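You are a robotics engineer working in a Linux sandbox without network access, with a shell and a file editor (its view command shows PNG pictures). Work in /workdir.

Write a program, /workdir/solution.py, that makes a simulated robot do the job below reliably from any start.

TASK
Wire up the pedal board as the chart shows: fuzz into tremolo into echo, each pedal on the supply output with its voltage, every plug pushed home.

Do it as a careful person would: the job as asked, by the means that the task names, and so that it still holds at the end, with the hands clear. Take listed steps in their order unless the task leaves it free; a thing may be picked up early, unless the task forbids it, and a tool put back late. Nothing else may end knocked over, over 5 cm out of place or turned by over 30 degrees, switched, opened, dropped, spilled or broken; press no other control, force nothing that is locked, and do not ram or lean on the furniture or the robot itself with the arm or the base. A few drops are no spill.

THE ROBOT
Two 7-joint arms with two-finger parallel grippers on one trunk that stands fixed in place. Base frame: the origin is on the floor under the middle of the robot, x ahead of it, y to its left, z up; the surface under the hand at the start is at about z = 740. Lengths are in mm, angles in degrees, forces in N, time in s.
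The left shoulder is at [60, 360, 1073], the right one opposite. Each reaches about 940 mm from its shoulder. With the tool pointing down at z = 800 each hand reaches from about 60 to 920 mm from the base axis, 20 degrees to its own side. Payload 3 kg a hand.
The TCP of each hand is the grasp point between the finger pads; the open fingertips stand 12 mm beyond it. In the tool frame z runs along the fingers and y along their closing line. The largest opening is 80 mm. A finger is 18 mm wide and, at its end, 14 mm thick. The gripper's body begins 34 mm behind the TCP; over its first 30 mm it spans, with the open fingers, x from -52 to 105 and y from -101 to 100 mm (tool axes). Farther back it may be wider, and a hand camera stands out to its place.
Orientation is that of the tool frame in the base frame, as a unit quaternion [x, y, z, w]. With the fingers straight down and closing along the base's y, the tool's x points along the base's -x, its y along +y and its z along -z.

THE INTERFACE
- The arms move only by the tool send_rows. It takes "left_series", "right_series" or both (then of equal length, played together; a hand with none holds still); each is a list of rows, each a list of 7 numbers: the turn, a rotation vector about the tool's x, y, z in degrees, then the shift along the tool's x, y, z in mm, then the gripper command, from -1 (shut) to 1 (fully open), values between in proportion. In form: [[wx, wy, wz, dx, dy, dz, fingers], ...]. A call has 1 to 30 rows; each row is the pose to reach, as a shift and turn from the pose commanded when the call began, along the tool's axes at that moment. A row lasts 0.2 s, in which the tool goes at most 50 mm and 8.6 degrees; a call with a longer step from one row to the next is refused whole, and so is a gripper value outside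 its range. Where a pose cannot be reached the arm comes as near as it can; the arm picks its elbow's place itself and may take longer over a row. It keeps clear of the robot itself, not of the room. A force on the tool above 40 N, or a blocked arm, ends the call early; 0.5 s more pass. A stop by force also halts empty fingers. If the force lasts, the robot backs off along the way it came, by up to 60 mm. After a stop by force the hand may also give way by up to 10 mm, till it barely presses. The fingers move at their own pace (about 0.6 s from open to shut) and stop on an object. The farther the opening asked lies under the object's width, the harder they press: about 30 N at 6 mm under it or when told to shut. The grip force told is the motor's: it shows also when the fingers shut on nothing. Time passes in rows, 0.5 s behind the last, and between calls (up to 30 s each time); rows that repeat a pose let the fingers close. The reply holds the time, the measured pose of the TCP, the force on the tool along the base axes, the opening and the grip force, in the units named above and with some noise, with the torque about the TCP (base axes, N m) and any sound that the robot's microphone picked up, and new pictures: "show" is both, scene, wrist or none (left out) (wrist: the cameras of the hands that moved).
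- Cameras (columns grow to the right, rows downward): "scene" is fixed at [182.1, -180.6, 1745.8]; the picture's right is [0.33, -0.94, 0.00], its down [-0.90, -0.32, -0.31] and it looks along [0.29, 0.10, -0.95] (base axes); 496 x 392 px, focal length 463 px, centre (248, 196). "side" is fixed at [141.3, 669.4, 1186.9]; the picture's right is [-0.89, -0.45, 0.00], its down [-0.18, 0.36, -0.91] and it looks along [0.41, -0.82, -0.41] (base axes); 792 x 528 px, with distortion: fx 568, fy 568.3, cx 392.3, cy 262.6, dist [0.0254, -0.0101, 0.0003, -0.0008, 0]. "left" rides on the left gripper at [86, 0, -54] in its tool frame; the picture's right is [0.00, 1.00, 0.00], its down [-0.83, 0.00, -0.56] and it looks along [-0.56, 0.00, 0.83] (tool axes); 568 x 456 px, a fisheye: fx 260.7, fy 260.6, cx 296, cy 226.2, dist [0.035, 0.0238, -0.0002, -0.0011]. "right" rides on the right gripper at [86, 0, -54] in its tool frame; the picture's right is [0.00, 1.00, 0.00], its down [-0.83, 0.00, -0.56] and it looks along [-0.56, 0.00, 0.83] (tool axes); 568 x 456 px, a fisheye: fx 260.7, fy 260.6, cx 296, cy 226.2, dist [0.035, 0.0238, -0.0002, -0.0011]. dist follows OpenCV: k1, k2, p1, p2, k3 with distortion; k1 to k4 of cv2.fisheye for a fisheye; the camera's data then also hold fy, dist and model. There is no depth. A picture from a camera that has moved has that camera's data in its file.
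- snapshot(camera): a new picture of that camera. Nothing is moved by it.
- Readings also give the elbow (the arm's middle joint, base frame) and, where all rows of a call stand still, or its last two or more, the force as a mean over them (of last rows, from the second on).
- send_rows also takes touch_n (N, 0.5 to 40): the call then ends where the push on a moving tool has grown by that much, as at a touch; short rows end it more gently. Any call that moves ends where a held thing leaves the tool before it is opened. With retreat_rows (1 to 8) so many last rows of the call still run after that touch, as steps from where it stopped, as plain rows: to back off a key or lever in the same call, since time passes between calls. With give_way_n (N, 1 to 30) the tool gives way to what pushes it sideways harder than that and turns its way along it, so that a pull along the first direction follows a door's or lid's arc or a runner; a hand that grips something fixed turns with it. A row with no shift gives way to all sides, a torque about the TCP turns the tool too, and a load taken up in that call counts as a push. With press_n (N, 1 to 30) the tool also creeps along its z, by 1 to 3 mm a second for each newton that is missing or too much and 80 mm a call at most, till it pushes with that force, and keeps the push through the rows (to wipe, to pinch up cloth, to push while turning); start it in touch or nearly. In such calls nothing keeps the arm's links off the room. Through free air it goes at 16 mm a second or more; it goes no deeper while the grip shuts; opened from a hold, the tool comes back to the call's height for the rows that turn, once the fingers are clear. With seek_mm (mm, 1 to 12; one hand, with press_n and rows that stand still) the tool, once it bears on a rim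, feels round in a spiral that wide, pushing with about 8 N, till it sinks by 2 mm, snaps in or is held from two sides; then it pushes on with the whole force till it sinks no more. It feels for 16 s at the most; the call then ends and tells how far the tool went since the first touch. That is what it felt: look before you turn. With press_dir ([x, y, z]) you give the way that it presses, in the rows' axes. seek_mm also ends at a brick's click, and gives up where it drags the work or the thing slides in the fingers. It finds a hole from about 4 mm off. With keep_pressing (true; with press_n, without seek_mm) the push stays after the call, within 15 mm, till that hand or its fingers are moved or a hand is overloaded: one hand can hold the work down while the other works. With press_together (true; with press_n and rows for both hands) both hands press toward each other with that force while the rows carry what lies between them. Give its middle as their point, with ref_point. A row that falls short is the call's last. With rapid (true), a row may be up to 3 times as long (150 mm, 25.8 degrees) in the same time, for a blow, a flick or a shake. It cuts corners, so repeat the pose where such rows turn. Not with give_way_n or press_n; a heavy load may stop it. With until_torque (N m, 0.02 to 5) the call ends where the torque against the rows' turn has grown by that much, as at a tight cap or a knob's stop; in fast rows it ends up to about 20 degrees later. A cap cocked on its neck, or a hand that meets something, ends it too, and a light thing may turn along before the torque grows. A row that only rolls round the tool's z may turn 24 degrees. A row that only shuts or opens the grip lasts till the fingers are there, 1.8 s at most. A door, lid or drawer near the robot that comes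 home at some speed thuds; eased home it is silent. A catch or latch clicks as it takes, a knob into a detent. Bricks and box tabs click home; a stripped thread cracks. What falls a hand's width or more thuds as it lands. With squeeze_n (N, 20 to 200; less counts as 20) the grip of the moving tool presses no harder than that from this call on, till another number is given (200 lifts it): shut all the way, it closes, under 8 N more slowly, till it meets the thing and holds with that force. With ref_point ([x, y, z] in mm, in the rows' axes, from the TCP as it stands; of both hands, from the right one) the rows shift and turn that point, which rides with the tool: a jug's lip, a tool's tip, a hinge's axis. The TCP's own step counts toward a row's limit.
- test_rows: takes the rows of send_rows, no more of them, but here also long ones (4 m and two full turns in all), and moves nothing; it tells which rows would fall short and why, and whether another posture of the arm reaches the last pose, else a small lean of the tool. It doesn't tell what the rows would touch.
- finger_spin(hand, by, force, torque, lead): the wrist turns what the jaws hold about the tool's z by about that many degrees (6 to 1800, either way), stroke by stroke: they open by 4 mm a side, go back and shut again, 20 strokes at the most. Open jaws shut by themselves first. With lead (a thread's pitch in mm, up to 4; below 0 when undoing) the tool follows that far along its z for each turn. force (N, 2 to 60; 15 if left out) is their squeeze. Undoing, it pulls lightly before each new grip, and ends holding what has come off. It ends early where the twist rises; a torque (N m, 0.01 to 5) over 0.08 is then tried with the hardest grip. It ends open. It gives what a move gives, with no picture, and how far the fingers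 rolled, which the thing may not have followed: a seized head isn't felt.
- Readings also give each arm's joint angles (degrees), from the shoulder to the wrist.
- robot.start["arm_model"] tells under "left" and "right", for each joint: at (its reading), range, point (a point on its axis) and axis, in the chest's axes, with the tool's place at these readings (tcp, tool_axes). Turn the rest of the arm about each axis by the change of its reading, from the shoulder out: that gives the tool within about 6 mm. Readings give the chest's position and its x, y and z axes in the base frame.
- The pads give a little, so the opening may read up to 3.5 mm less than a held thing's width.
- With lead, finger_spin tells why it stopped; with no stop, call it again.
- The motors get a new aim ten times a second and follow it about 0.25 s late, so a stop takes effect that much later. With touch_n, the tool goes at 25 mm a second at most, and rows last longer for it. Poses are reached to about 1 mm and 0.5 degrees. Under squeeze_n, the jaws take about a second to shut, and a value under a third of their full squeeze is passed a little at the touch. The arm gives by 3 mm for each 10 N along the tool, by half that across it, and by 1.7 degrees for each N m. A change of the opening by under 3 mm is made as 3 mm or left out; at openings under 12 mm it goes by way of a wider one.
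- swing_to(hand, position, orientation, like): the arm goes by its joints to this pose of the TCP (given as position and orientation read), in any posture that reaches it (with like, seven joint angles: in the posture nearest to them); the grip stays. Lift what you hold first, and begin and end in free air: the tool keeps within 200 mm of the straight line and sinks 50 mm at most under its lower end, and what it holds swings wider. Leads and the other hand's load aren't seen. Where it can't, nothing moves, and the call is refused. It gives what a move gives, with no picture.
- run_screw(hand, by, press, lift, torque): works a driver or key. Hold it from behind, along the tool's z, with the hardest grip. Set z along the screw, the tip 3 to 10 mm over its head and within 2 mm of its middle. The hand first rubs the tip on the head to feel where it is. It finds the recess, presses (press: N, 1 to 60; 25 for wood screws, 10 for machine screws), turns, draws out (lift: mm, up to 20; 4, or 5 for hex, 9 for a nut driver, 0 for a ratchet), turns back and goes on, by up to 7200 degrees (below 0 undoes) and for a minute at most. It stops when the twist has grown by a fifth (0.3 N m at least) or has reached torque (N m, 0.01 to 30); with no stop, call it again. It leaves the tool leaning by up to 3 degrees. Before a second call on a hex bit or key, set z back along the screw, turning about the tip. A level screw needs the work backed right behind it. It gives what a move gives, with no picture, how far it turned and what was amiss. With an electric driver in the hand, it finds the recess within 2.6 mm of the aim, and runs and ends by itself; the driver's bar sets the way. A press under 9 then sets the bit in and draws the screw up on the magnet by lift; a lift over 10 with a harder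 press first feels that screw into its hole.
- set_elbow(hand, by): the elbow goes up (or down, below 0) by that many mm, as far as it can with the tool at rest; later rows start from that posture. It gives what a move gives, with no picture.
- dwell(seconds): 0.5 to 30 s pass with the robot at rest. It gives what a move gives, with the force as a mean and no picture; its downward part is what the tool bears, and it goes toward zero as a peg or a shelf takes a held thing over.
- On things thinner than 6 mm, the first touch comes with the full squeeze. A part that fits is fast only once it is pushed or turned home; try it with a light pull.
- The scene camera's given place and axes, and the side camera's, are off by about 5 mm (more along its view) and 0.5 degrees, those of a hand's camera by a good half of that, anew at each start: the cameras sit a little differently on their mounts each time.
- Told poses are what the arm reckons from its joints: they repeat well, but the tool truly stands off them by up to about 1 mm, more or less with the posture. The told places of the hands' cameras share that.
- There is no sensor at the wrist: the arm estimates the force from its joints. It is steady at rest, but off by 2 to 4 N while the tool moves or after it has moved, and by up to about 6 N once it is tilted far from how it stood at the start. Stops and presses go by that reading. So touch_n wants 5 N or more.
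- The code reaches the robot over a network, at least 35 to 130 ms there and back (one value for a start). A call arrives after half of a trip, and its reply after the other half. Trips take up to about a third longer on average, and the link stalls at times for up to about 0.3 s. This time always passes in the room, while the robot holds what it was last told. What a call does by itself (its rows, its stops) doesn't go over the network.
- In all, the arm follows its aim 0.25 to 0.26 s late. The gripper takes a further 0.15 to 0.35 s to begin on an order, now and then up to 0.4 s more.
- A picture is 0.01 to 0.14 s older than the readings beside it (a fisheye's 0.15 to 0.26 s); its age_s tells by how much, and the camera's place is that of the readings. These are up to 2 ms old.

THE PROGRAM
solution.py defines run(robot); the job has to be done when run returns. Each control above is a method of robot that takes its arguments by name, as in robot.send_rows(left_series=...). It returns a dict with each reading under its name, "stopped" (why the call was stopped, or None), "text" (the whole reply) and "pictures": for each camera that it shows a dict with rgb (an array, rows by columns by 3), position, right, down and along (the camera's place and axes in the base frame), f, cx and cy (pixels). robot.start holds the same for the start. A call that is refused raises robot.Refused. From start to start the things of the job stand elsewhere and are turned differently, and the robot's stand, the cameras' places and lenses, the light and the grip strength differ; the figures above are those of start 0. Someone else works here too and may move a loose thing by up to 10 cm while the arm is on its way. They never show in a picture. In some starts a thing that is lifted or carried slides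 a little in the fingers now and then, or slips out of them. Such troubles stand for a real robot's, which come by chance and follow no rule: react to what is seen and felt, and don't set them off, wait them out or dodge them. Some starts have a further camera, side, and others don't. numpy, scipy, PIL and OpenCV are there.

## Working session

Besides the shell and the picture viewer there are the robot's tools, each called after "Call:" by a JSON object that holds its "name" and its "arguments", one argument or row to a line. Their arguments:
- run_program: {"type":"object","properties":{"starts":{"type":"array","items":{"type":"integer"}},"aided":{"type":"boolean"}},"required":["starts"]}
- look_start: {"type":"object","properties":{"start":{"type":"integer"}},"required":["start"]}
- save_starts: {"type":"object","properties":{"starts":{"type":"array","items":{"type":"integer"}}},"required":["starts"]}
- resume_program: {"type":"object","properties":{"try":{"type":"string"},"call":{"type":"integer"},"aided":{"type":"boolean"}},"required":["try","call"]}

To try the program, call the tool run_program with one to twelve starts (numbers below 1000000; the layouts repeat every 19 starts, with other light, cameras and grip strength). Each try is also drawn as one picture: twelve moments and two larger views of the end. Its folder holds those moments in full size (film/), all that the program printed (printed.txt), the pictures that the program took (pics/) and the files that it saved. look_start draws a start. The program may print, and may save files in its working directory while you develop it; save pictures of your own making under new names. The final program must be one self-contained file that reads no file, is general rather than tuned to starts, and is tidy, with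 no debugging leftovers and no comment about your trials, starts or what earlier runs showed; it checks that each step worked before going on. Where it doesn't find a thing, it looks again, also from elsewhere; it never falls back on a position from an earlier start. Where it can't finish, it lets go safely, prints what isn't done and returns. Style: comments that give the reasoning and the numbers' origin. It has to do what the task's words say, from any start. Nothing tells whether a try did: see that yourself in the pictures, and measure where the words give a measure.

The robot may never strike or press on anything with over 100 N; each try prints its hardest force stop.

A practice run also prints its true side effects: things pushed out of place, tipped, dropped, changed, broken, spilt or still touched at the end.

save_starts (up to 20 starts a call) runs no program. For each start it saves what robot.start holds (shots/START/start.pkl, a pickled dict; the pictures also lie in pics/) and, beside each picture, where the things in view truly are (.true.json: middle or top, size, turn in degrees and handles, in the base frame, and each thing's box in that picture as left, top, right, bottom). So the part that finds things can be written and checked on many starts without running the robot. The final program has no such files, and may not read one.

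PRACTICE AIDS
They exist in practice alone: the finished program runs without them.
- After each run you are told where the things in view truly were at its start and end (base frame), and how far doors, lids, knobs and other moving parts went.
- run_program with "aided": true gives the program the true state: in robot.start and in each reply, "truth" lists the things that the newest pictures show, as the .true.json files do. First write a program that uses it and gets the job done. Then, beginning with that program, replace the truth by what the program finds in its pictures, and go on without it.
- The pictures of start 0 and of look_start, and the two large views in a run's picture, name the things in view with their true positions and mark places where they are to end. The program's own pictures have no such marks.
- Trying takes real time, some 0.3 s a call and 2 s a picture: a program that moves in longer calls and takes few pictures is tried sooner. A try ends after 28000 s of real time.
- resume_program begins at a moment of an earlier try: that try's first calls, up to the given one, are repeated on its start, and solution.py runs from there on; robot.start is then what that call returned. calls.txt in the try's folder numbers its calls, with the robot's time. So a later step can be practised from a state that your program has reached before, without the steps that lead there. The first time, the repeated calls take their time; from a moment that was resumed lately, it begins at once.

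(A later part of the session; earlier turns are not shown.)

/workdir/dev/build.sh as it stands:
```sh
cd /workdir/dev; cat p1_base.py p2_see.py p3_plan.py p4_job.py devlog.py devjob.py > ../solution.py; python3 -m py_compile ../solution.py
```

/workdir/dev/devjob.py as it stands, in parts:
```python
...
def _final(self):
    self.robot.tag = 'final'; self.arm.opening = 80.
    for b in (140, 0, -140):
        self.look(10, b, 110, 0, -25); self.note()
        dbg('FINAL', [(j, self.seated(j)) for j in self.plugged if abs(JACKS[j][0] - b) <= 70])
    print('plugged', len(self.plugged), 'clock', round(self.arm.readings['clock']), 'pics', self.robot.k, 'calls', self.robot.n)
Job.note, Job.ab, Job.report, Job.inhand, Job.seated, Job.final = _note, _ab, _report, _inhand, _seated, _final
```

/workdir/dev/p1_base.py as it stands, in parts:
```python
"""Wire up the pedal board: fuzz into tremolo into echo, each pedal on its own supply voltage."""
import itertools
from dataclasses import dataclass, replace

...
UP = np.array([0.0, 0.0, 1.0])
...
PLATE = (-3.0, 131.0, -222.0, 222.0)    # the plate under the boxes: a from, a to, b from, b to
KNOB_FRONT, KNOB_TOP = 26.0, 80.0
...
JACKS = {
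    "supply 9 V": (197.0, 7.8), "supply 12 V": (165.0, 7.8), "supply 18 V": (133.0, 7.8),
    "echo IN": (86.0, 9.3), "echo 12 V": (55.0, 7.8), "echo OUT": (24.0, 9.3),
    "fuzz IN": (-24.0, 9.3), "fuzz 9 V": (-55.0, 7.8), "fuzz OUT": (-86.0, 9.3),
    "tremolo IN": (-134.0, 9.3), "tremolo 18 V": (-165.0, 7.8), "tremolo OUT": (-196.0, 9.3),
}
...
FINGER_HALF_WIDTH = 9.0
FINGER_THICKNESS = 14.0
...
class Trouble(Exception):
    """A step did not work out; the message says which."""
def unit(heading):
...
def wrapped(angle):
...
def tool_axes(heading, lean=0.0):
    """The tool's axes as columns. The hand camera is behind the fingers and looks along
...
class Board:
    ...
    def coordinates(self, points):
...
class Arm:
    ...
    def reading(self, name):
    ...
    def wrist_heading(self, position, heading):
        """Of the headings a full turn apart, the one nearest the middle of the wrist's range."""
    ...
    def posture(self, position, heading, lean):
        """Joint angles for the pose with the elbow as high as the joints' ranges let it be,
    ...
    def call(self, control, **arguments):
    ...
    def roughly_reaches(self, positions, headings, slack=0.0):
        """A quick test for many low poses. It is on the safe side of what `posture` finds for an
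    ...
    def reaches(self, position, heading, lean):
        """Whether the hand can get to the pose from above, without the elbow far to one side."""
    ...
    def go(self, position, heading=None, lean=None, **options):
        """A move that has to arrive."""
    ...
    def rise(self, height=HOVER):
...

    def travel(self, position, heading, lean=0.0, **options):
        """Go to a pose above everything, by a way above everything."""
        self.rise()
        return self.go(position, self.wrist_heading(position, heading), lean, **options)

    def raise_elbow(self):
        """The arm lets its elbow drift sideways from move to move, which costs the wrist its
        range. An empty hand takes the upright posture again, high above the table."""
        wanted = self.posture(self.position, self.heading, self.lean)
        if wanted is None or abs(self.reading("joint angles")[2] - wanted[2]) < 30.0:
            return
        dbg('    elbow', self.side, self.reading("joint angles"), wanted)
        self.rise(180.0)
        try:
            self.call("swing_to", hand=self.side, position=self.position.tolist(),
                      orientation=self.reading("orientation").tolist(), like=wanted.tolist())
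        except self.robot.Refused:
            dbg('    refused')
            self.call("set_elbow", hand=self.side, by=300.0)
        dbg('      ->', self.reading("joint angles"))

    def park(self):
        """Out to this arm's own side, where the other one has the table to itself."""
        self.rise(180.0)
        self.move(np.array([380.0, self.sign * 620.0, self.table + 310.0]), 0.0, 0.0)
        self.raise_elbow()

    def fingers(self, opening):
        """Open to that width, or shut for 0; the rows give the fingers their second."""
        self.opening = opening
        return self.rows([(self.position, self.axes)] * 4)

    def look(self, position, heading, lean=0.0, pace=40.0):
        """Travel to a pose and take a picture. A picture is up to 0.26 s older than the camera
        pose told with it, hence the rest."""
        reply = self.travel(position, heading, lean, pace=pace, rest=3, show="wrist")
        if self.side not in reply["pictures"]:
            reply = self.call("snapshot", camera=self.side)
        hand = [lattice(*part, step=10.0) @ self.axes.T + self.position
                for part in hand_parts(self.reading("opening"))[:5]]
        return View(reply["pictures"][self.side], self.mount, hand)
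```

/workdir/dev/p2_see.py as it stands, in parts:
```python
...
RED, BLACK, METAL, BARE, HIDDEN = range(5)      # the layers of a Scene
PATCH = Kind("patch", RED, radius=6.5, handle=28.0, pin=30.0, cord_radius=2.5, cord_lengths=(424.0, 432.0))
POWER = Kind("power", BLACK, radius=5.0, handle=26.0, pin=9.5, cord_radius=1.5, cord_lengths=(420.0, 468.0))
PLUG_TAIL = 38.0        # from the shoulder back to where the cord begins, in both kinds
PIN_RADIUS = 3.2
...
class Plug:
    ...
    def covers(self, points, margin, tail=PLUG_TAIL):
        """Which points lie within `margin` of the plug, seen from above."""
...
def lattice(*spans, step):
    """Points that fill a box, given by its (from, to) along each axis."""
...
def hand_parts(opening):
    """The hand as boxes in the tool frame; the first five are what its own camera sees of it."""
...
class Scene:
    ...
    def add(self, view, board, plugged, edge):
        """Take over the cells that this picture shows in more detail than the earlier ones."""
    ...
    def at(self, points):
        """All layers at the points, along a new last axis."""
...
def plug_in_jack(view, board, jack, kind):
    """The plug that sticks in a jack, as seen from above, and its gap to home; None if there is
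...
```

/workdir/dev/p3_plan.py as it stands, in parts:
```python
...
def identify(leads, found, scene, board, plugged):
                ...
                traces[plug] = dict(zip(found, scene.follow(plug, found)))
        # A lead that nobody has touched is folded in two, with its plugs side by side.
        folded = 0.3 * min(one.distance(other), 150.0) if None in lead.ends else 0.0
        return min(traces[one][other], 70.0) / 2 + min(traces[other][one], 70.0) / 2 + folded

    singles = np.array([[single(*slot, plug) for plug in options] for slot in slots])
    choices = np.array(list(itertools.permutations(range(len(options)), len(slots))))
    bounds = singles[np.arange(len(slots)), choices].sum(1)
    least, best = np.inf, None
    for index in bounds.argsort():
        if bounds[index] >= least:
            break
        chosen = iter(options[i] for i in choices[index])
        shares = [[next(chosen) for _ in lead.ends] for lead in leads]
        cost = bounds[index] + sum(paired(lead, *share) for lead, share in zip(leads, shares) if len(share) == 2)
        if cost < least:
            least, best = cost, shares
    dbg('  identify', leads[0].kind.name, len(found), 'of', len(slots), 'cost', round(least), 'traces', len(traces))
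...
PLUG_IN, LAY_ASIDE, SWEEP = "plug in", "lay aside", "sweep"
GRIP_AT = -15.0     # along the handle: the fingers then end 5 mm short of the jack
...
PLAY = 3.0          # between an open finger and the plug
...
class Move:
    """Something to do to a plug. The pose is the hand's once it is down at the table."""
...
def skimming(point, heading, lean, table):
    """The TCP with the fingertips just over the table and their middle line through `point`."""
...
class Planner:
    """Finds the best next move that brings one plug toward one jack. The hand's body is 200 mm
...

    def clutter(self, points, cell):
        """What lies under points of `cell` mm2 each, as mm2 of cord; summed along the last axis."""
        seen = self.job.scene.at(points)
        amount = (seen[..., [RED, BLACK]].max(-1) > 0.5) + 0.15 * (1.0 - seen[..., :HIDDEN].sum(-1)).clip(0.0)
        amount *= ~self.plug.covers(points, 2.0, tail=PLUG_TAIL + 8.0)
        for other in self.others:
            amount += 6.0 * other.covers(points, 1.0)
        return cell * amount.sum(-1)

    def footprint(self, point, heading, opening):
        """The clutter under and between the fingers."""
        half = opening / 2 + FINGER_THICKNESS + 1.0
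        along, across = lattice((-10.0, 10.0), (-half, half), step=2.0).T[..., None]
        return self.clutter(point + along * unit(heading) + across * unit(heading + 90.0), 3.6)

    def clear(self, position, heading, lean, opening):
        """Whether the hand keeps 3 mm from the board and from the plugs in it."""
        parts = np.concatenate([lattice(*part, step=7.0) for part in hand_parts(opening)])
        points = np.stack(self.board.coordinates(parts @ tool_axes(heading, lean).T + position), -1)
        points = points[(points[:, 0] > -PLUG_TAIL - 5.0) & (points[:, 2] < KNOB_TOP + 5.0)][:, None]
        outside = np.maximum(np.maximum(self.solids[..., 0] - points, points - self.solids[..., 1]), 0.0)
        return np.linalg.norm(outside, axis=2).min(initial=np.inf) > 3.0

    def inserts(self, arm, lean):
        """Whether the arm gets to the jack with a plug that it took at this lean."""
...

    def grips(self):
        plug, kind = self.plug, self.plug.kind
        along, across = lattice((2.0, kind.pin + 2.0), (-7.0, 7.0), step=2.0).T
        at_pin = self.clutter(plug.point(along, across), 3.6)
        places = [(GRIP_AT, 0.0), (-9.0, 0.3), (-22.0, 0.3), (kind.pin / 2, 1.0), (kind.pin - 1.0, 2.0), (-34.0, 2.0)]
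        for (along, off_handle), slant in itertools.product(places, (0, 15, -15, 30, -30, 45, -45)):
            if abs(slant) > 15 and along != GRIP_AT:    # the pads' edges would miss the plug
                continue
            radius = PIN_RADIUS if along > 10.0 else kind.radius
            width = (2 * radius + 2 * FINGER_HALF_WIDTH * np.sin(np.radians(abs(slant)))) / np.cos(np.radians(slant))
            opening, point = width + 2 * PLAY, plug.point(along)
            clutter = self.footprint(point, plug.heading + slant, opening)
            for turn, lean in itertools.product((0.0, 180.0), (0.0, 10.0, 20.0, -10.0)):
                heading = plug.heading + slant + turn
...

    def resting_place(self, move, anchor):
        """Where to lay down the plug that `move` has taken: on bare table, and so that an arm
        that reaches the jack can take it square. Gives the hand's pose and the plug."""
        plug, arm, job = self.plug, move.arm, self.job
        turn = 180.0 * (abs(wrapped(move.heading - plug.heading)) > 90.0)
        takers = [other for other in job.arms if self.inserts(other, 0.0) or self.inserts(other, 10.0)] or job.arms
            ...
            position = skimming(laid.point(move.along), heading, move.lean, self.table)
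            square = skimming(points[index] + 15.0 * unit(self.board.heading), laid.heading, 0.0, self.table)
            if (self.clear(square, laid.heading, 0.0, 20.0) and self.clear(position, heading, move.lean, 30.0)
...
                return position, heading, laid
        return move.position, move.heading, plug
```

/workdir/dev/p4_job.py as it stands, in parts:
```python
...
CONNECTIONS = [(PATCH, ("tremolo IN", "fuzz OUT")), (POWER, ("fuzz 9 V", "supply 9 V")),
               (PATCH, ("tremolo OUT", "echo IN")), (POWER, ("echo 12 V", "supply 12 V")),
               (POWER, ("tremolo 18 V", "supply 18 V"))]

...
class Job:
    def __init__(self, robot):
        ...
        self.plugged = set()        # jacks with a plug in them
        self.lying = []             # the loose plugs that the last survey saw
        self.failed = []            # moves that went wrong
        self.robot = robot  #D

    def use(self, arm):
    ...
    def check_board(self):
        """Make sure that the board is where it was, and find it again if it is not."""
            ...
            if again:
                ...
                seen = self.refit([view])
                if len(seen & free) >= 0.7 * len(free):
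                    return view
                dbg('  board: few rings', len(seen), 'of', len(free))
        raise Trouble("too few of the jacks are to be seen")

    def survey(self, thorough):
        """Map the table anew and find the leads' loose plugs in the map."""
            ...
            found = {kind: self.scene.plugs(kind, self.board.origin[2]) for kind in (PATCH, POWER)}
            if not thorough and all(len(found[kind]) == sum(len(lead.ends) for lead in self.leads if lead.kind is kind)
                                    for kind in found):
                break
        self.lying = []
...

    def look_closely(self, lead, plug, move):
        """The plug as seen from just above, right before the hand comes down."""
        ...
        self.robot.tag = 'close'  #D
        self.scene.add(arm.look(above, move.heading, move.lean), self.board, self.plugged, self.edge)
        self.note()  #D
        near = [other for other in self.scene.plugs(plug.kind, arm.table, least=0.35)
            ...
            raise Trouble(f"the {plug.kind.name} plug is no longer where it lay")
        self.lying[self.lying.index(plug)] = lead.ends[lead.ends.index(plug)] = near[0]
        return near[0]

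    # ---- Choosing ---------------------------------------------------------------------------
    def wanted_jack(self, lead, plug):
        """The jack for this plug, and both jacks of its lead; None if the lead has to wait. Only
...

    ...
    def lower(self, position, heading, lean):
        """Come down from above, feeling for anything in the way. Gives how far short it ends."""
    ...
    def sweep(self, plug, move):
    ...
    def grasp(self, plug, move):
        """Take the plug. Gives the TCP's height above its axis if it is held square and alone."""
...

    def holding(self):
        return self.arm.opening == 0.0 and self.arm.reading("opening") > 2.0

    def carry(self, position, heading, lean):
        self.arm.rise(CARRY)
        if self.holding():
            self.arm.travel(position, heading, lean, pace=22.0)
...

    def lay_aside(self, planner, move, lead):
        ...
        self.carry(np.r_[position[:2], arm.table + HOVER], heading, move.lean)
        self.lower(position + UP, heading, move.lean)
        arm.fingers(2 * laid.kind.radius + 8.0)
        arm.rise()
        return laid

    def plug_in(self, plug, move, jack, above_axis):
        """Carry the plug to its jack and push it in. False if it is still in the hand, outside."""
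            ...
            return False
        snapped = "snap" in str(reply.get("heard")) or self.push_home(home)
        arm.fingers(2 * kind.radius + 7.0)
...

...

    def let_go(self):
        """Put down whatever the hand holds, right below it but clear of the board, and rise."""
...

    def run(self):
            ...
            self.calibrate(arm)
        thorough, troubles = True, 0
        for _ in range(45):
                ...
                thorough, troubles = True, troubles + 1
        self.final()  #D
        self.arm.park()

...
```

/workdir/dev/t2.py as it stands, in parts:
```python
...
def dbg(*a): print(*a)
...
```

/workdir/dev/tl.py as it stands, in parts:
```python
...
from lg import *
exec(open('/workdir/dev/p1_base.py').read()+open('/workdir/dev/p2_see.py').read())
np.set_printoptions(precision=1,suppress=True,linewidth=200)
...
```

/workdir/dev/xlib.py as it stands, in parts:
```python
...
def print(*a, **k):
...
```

```bash
cd /workdir; python3 - <<'E'
s=open('dev/p3_plan.py').read()
a=s.index("    def clutter(self"); b=s.index("    def resting_place(")
s=s[:a]+'''    def clutter(self, points, cell):
        """What lies under points of `cell` mm2 each, as mm2 of red cord; summed along the last
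        axis. Black cord is hardly thicker than the fingers skim, and a plug is a real obstacle."""
        seen = self.job.scene.at(points)
        amount = (1.0 * (seen[..., RED] > 0.5) + 0.5 * (seen[..., BLACK] > 0.5)
                  + 0.15 * (1.0 - seen[..., :HIDDEN].sum(-1)).clip(0.0))
        amount *= ~self.plug.covers(points, 2.0, tail=PLUG_TAIL + 8.0)
        for other in self.others:
            amount += 8.0 * other.covers(points, 0.5)
        return cell * amount.sum(-1)

    def footprint(self, point, heading, opening):
        """The clutter under the fingers, and that between them."""
        along, across = lattice((-9.5, 9.5), (0.0, 1.0), step=(1.5, 0.1)).T[..., None]
        line, sideways = point + along * unit(heading), unit(heading + 90.0)
        under = sum(self.clutter(line + side * (opening / 2 - 0.5 + 15.0 * across) * sideways, 1.85) for side in (1.0, -1.0))
        return under, self.clutter(line + (across - 0.5) * opening * sideways, 0.12 * opening)

    def clear(self, position, heading, lean, opening):
        """Whether the hand keeps clear of the board and of the plugs in it: by 3.5 mm, and by
        1.5 mm with the fingertips, which a small turn of the hand hardly moves."""
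        parts = np.concatenate([lattice(*part, step=7.0) for part in hand_parts(opening)])
        points = np.stack(self.board.coordinates(parts @ tool_axes(heading, lean).T + position), -1)
        near = (points[:, 0] > -PLUG_TAIL - 5.0) & (points[:, 2] < KNOB_TOP + 5.0)
        outside = np.maximum(self.solids[..., 0] - points[near, None], points[near, None] - self.solids[..., 1])
        return np.all(np.linalg.norm(outside.clip(0.0), axis=2).T > np.where(parts[near, 2] > -8.0, 1.5, 3.5))

    def takes_square(self, plug, spare=0.0):
        """Whether the board leaves room for a plain grip on a plug, with so many mm to spare."""
        point = plug.point(GRIP_AT) + spare * unit(self.board.heading)
        return self.clear(skimming(point, plug.heading, 0.0, self.table), plug.heading, 0.0, 24.0)

    def inserts(self, arm, lean):
        """Whether the arm gets to the jack with a plug that it took at this lean."""
        return arm.reaches(self.board.jack(self.jack) - 15.0 * unit(self.board.heading), self.board.heading, lean)

    def grips(self):
        plug, kind = self.plug, self.plug.kind
        along, across = lattice((2.0, kind.pin + 2.0), (-6.0, 6.0), step=2.0).T
        at_pin = self.clutter(plug.point(along, across), 3.6)
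        # Each as (along, slant, shift sideways, extra opening, cost). Past a slant of 45 degrees
        # the pads' edges would miss the plug. The wide ones take it along with its neighbour.
        places = [(GRIP_AT, slant, 0.0, 0.0, abs(slant) / 30.0) for slant in (15, -15, 30, -30, 45, -45)]
        places += [(along, 0, shift, 0.0, cost + abs(shift) / 6.0) for shift in (0.0, 1.8, -1.8)
                   for along, cost in ((GRIP_AT, 0.0), (-9.0, 0.3), (-22.0, 0.3), (kind.pin / 2, 1.0),
                                       (kind.pin - 1.0, 2.5), (-34.0, 2.0))]
        places += [(GRIP_AT, 0, side * extra / 2, extra, extra / 8.0) for extra in (6.0, 13.0, 22.0) for side in (1, -1)]
        for along, slant, shift, extra, cost in places:
            radius = PIN_RADIUS if along > 10.0 else kind.radius
            width = (2 * radius + 2 * FINGER_HALF_WIDTH * np.sin(np.radians(abs(slant)))) / np.cos(np.radians(slant))
            opening, point = width + 2 * PLAY + extra, plug.point(along, shift)
            under, between = self.footprint(point, plug.heading + slant, opening)
            for turn, lean in itertools.product((0.0, 180.0), (0.0, 10.0, 20.0, -10.0)):
                heading = plug.heading + slant + turn
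                move = Move(cost + under / 30.0 + abs(lean) / 25.0, PLUG_IN,
                            skimming(point, heading, lean, self.table), heading, lean, opening, along)
                if along == GRIP_AT and abs(slant) <= 15 and turn == 0.0 and 0.0 <= lean <= 10.0:
                    yield replace(move, cost=move.cost + (under / 3 + between + at_pin) / 15.0)
                yield replace(move, cost=move.cost + 3.0 + min(between / 25.0, 6.0), purpose=LAY_ASIDE)

    def sweeps(self):
        """The shut fingers come down beside the plug and push it to where it can be taken. That
        sweeps its neighbours along with it, so it is a last resort unless the board is in the way."""
        plug, kind = self.plug, self.plug.kind
        base = 12.0 if self.takes_square(plug) else 3.3
        for side, slant in itertools.product((90.0, -90.0), (0.0, 15.0, -15.0, 35.0, -35.0)):
            way = plug.heading + side + slant
            for length in np.arange(30.0, 141.0, 10.0):
                swept = replace(plug, shoulder=plug.shoulder + length * unit(way))
                if self.takes_square(swept, spare=12.0):
                    break
            else:
                continue
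            if self.job.edge.coordinates(swept.shoulder)[0] < 70.0:
                continue
            along, across = lattice((-PLUG_TAIL, kind.pin), (kind.radius, length + 25.0), step=3.0).T
            in_the_way = self.clutter(plug.point(along) + across[:, None] * unit(way), 9.0)
            # Each as (along, the plug's radius there, cost): by its tail it is dragged, not pushed.
            for along, radius, cost in ((-13.0, kind.radius, 0.0), (-26.0, kind.radius, 0.7), (-42.0, 3.0, 2.0),
                                        (kind.pin / 2 + 10.0, PIN_RADIUS, 2.5)):
                for play in (4.0, 1.0):
                    gap = ((radius + play + FINGER_THICKNESS * np.sin(np.radians(abs(slant))))
                           / np.cos(np.radians(slant)) + FINGER_HALF_WIDTH)
                    point = plug.point(along) - gap * unit(way)
                    total = (base + cost + length / 100.0 + abs(slant) / 60.0 + (4.0 - play) / 8.0
                             + self.footprint(point, way, 0.0)[0] / 40.0 + min(in_the_way / 400.0, 4.0))
                    for turn, lean in ((180.0, 0.0), (180.0, 10.0), (180.0, 20.0), (0.0, 0.0), (0.0, -10.0), (0.0, -20.0)):
                        yield Move(total + abs(lean) / 50.0, SWEEP, skimming(point, way + turn, lean, self.table),
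                                   way + turn, lean, along=along, push=(length + play) * unit(way))

    def best(self, arms):
        """The cheapest move that one of the arms can make, or None. Moves like those that have
        not led anywhere cost more, and so does the arm that would first have to come out."""
        moves = []
        for move in itertools.chain(self.grips(), self.sweeps()):
            for earlier in self.job.tried:
                apart = np.linalg.norm(earlier.position - move.position)
                if earlier.purpose == move.purpose and apart < 50.0:
                    move.cost += 3.0 if apart < 5.0 and abs(wrapped(earlier.heading - move.heading)) < 10.0 else 0.8
            moves += [replace(move, arm=arm, cost=move.cost + 0.6 * (arm is not self.job.arm)) for arm in arms]
        for move in sorted(moves, key=lambda move: move.cost):
            poses = [(position, move.heading, move.lean)
                     for position in [move.position] + ([move.position + move.push] if move.purpose == SWEEP else [])]
            if (move.arm.roughly_reaches(move.position, move.heading, slack=1.0)
                    and all(self.clear(*pose, move.opening) and move.arm.reaches(*pose) for pose in poses)
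                    and (move.purpose != PLUG_IN or self.inserts(move.arm, move.lean))):
                return move
        return None

'''+s[b:]
s=s.replace('''            square = skimming(points[index] + 15.0 * unit(self.board.heading), laid.heading, 0.0, self.table)
            if (self.clear(square, laid.heading, 0.0, 20.0) and self.clear(position, heading, move.lean, 30.0)
                    and arm.reaches(position, heading, move.lean)):
''','''            # Once let go, the cord turns the plug back by some 20 degrees.
            if (all(self.takes_square(replace(laid, heading=laid.heading + back), spare=12.0) for back in (20.0, -20.0))
                    and self.clear(position, heading, move.lean, 30.0) and arm.reaches(position, heading, move.lean)):
''')
open('dev/p3_plan.py','w').write(s)

s=open('dev/p1_base.py').read()
a=s.index("    def travel(self"); b=s.index("    def park(self")
s=s[:a]+'''    def travel(self, position, heading, lean=0.0, **options):
        """Go to a pose above everything, by a way above everything."""
        heading = self.wrist_heading(position, heading)
        self.rise()
        try:
            return self.go(position, heading, lean, **options)
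        except Trouble:
            dbg('    no arrival', self.side, self.position - position, round(self.heading - heading), self.reading("joint angles"), self.posture(position, heading, lean))
            if self.holding():
                raise
            self.swing(position, heading, lean)
            return self.go(position, heading, lean, **options)

    def swing(self, position, heading, lean):
        """Take the upright posture above a place. The hand may sink by 50 mm on the way."""
        self.rise(190.0)
        position = np.r_[position[:2], max(position[2], self.table + 190.0)]
        wanted = self.posture(position, heading, lean)
        if wanted is not None:
            with contextlib.suppress(self.robot.Refused):
                self.call("swing_to", hand=self.side, position=position.tolist(), like=wanted.tolist(),
                          orientation=Rotation.from_matrix(tool_axes(heading, lean)).as_quat().tolist())
        dbg('      swung', self.reading("joint angles"))

    def raise_elbow(self):
        """The arm lets its elbow drift sideways from move to move, which costs the wrist range."""
        wanted = self.posture(self.position, self.heading, self.lean)
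        if wanted is not None and abs(self.reading("joint angles")[2] - wanted[2]) > 30.0:
            self.swing(self.position, self.heading, self.lean)

'''+s[b:]
s=s.replace('''    def look(self, position, heading, lean=0.0, pace=40.0):''','''    def holding(self):
        return self.opening == 0.0 and self.reading("opening") > 2.0

    def look(self, position, heading, lean=0.0):''').replace("lean, pace=pace, rest=3","lean, pace=22.0 if self.holding() else 40.0, rest=3")
s=s.replace("import itertools\n","import contextlib\nimport itertools\n")
open('dev/p1_base.py','w').write(s)

s=open('dev/p4_job.py').read()
s=s.replace('''               (PATCH, ("tremolo OUT", "echo IN")), (POWER, ("echo 12 V", "supply 12 V")),
               (POWER, ("tremolo 18 V", "supply 18 V"))]''','''               (PATCH, ("tremolo OUT", "echo IN")), (POWER, ("tremolo 18 V", "supply 18 V")),
               (POWER, ("echo 12 V", "supply 12 V"))]
KINDS = {jack: kind for kind, jacks in CONNECTIONS for jack in jacks}''')
s=s.replace('''        self.lying = []             # the loose plugs that the last survey saw
        self.failed = []            # moves that went wrong
''','''        self.unsure = []            # one entry for each push on a jack's plug that brought no snap
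        self.lying = []             # the loose plugs that the last survey saw
        self.tried = []             # the moves made since a plug last went in
''')
s=s.replace('''                if len(seen & free) >= 0.7 * len(free):
                    return view
''','''                if len(seen & free) >= 0.7 * len(free):
                    for jack in seen & self.plugged:
                        self.came_out(jack)
                    return view
''')
s=s.replace('''    def survey(self, thorough):''','''    def came_out(self, jack):
        """Take note that a jack has lost its plug."""
        dbg('  CAME OUT', jack)
        self.plugged.discard(jack)
        self.unsure = [other for other in self.unsure if other != jack]
        lead = next(lead for lead in self.leads if jack in lead.jacks)
        lead.ends.append(Plug(lead.kind, self.board.point(-40.0, JACKS[jack][0]), self.board.heading))
        if len(lead.ends) == 2:
            lead.jacks = ()

    def survey(self, thorough):''')
s=s.replace('''            if not thorough and all(len(found[kind]) == sum(len(lead.ends) for lead in self.leads if lead.kind is kind)
                                    for kind in found):
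''','''            if not thorough and all(sum(plug.score > 0.7 for plug in found[kind])
                                    >= sum(len(lead.ends) for lead in self.leads if lead.kind is kind) for kind in found):
''')
s=s.replace('''        self.scene.add(arm.look(above, move.heading, move.lean), self.board, self.plugged, self.edge)
''','''        view = arm.look(above, move.heading, move.lean)
        self.scene.add(view, self.board, self.plugged, self.edge)
''')
s=s.replace('''        self.lying[self.lying.index(plug)] = lead.ends[lead.ends.index(plug)] = near[0]
        return near[0]
''','''        # Seen at a slant, the rim of the handle's front stands out beyond the shoulder.
        sight = near[0].shoulder - view.position
        seen = replace(near[0], shoulder=near[0].point(-plug.kind.radius * abs(sight @ unit(near[0].heading) / sight[2])))
        self.lying[self.lying.index(plug)] = lead.ends[lead.ends.index(plug)] = seen
        return seen
''')
a=s.index("    def wanted_jack("); b=s.index("        least, best = np.inf, None\n        for bias")
s=s[:a]+'''    def jacks_for(self, lead):
        """The two jacks that a lead is to join, or none if it has to wait. Only one lead of a
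        kind is half done at a time, so that its loose plug can be told from the others."""
        if lead.jacks or any(other.kind is lead.kind and other.jacks and other.ends for other in self.leads):
            return lead.jacks
        return next(jacks for kind, jacks in CONNECTIONS if kind is lead.kind and not self.plugged & set(jacks))

    def reluctance(self, lead, plug, jack, jacks):
        """What speaks against taking this plug to this jack now, on the scale of a move's cost."""
        cost = 2.0 * CONNECTIONS.index((lead.kind, jacks))
        cost += 10.0 * any(other.kind is lead.kind and None in other.ends for other in self.leads)
        # A plug in a jack, with its hanging cord, would shut in any other that lies before it.
        for other in self.lying:
            a, b, _ = self.board.coordinates(other.point(GRIP_AT))
            cost += 12.0 * (other is not plug and a > -105.0 and abs(b - JACKS[jack][0]) < 75.0)
        if lead.jacks:
            return cost - 2.0
        mate = lead.ends[1 - lead.ends.index(plug)] or plug
        # The leads nearest the board go first, as a lead is dragged over those between. The cord
        # stays uncrossed if the right one of its plugs goes to the right jack, and goes first.
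        a, b, _ = self.board.coordinates((plug.shoulder + mate.shoulder) / 2)
        is_right = (mate.shoulder - plug.shoulder) @ unit(plug.heading + 90.0) >= 0.0
        return (cost + (max(-a, 0.0) + 3.0 * max(abs(b) - PLATE[3], 0.0)) / 40.0
                + 1.5 * (is_right != (jack == jacks[0])) + 2.0 * (jack != jacks[0]))

    def choose(self):
        """The easiest of all loose plugs, with its lead, its jacks and the move for it."""
        options = [(self.reluctance(lead, plug, jack, jacks), lead, plug, jack, jacks)
                   for lead in self.leads if lead.ends for jacks in [self.jacks_for(lead)]
                   for plug in lead.ends if plug in self.lying for jack in jacks if jack not in self.plugged]
'''+s[b:]
s=s.replace('''    def holding(self):
        return self.arm.opening == 0.0 and self.arm.reading("opening") > 2.0

''','').replace("self.holding()","self.arm.holding()")
s=s.replace('''        self.lower(position + UP, heading, move.lean)
        arm.fingers(2 * laid.kind.radius + 8.0)
''','''        # If more than the plug is in the grip, a short fall lets the cords draw them apart.
        bunch = arm.reading("opening") > 2 * laid.kind.radius
        self.lower(position + (20.0 if bunch else 1.0) * UP, heading, move.lean)
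        arm.fingers(max(arm.reading("opening"), 2 * laid.kind.radius) + 8.0)
''')
a=s.index("        snapped = \"snap\" in str(reply.get(\"heard\")) or"); b=s.index("    def let_go(")
s=s[:a]+'''        if "snap" not in str(reply.get("heard")) and not self.push_home((home - arm.position) @ way):
            self.unsure.append(jack)
        arm.fingers(2 * kind.radius + 7.0)
        arm.rise()
        return True

    def push_home(self, gap):
        """Push the held plug past the jack's spring; True if it snaps. The spring takes about as
        much force as slides the board, 20 N, so it is a short stroke rather than a steady push.
        The arm gives by 1.5 mm under the plug's friction, so the stroke goes a little over."""
        arm, way = self.arm, unit(self.board.heading)
        start = arm.position
        for length in (max(gap, 0.0) + 2.5, 2.5, 2.5):
            reply = arm.move(arm.position + length * way, rest=2)
            force, snapped = -arm.reading("wrist_force") @ way, "snap" in str(reply.get("heard"))
            dbg('      push', round((arm.position - start) @ way - gap, 1), 'F', round(force, 1), reply.get('heard', ''), (reply['stopped'] or '')[:60])
            if snapped or reply["stopped"] or force > 16.0:
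                break
        arm.move(arm.position - 0.25 * np.clip(force, 0.0, 24.0) * way)     # so that it lets go unloaded
        return snapped

    def inspect(self, jack):
        """The plug in a jack and its gap to home, or None, from right above."""
        self.robot.tag = 'in'  #D
        for aside in (0.0, 40.0):       # a cord that lies across may spoil one view
            b = JACKS[jack][0] - np.sign(JACKS[jack][0]) * aside
            found = plug_in_jack(self.look(5.0, b, 110.0, 0.0, -20.0), self.board, jack, KINDS[jack])
            self.note(); dbg('    INSPECT', jack, found and (round(found[1], 1), round(found[0].score, 2)), self.seated(jack))
            if found and found[1] < 3.5:
                break
        return found

    def push_again(self, jack):
        """A plug that was held askew jams in its jack. Let go, it has lined up with the hole, so
        take it anew and push."""
        self.check_board()
        if jack not in self.plugged:
            return
        found = self.inspect(jack)
        if found is None:
            self.came_out(jack)
            return
        plug, gap = found
        if gap < 1.5 and self.unsure.count(jack) > 1:       # it is home, though no snap was heard
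            self.unsure = [other for other in self.unsure if other != jack]
            return
        self.unsure.append(jack)
        position = plug.point(GRIP_AT) + 7.0 * UP
        arm, lean = next(((arm, lean) for lean in (0.0, 10.0) for arm in sorted(self.arms, key=lambda arm: arm is not self.arm)
                          if arm.reaches(position, plug.heading, lean)), (self.arm, 0.0))
        self.use(arm)
        arm.opening = 2 * plug.kind.radius + 8.0
        if self.lower(position, plug.heading, lean) > 3.0:
            raise Trouble("the fingers came down on something")
        arm.fingers(0.0)
        dbg('    again', jack, arm.reading('opening'), self.inhand(plug))
        if not arm.holding():
            self.came_out(jack)
        elif self.push_home(gap):
            self.unsure = [other for other in self.unsure if other != jack]
        arm.fingers(2 * plug.kind.radius + 7.0)
        arm.rise()

    def step(self, thorough):
        """Look at the table, and make one move with one plug."""
        self.survey(thorough)
        lead, plug, jack, jacks, move = self.choose()
        try:
            plug = self.look_closely(lead, plug, move)
            planner = Planner(self, plug, jack)
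            planned = planner.best([self.arm])
            if planned is None:
                raise Trouble("the hand can't get at the plug")
            move = planned
        finally:
            self.tried.append(move)
        index = lead.ends.index(plug)
        dbg('  MOVE', round(self.arm.readings['clock']), self.arm.side, move.purpose, plug.kind.name, self.ab(plug), '->', jack, 'cost', round(move.cost, 1), 'along', move.along, 'slant', round(wrapped(move.heading - plug.heading)), 'lean', move.lean, 'open', round(move.opening), move.push if move.push is not None else '')
        if move.purpose == SWEEP:
            lead.ends[index] = self.sweep(plug, move)
            return
        above_axis = self.grasp(plug, move)
        if move.purpose == PLUG_IN and above_axis is not None and self.plug_in(plug, move, jack, above_axis):
            self.plugged.add(jack)
            lead.jacks = jacks
            del lead.ends[index]
            self.tried.clear()
        else:
            lead.ends[index] = self.lay_aside(planner, move, lead)

    def check_all(self):
        """Look at every plug once more, as a later cord may have tugged at it."""
        self.arm.opening = 80.0
        self.check_board()
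        for jack in sorted(self.plugged, key=lambda jack: JACKS[jack][0]):
            found = self.inspect(jack)
            if (found is None or found[1] >= 3.5) and jack not in self.unsure:
                self.unsure.append(jack)

'''+s[b:]
a=s.index("        thorough, troubles = True, 0"); b=s.index("        self.final()")
s=s[:a]+'''        thorough, troubles, checks = True, 0, 0
        for _ in range(50):
            to_push = [jack for jack in self.unsure if self.unsure.count(jack) < 5]
            try:
                if to_push:
                    self.push_again(to_push[0])
                elif any(lead.ends for lead in self.leads):
                    self.step(thorough)
                    thorough = False
                elif checks < 1:
                    checks += 1
                    self.check_all()
                else:
                    break
            except Trouble as trouble:
                print(trouble)
                dbg('  TROUBLE', trouble)
                self.let_go()
                thorough, troubles = True, troubles + 1
                if troubles > 6:
                    break
'''+s[b:]
open('dev/p4_job.py','w').write(s)
s=open('dev/devjob.py').read()
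a=s.index("    self.robot.tag = 'final'"); b=s.index("Job.note,")
s=s[:a]+"    print('plugged', len(self.plugged), 'unsure', self.unsure, 'clock', round(self.arm.readings['clock']), 'pics', self.robot.k)\n"+s[b:]
open('dev/devjob.py','w').write(s)
E
sh dev/build.sh; python3 dev/t2.py 008_start0 009_start6 010_start9 | cut -c1-150
```

```text
  identify patch 4 of 4 cost 76 traces 4
  identify power 6 of 6 cost 127 traces 6
SURVEY 0 pic 0 board [547.5  -7.1] 4.4 a (-45,252,90) (-85,251,90) | o (-185,-382,170) (-193,-421,170) | a (-197,250,89) (-155,250,87) | o (-250,-304,
    option patch (-45,252,90) tremolo IN 3.9 lay aside 3.3
    option power (-76,150,81) fuzz 9 V 4.8 sweep 4.5
    option patch (-85,251,90) tremolo IN 5.4 plug in 1.1
    option patch (-85,251,90) fuzz OUT 5.9 plug in 1.1
008_start0 (-85,251,90) tremolo IN plug in right 15 0.0 -15.0 t 18.1 2.6
  identify patch 4 of 4 cost 36 traces 4
  identify power 5 of 6 cost 204 traces 5
SURVEY 0 pic 0 board [550.8   2.2] -2.2 a (-221,108,128) (-191,135,125) | o (-111,-348,-167) (-101,-387,-167) | a (-70,173,59) (-105,193,59) | o (-134
    option patch (-70,173,59) tremolo IN 2.2 lay aside 4.0
    option patch (-105,193,59) tremolo IN 3.7 plug in 0.0
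009_start6 (-105,193,59) tremolo IN plug in left 0 0.0 -15.0 t 16.5 0.5
  identify patch 5 of 4 cost 146 traces 5
  identify power 6 of 6 cost 128 traces 6
SURVEY 0 pic 0 board [ 643.6 -158.3] 3.7 a (-112,171,76)0.64 (-72,168,77)0.56 | o (-165,-319,-170) (-171,-279,-171) | a (-121,293,98) (-160,287,98) | 
    option patch (-72,168,77) tremolo IN 2.3 lay aside 4.5
    option patch (-112,171,76) tremolo IN 3.8 lay aside 4.2
    option patch (-112,171,76) fuzz OUT 4.3 lay aside 4.2
    option power (-75,83,84) fuzz 9 V 4.4 sweep 7.8
    option patch (-72,168,77) fuzz OUT 5.8 lay aside 4.5
    option power (-115,84,84) fuzz 9 V 5.9 lay aside 8.2
010_start9 (-72,168,77) tremolo IN lay aside left -45 0.0 -15.0 t 19.0 1.4
  rest (-192,132,-150) 0.22339558601379395
```

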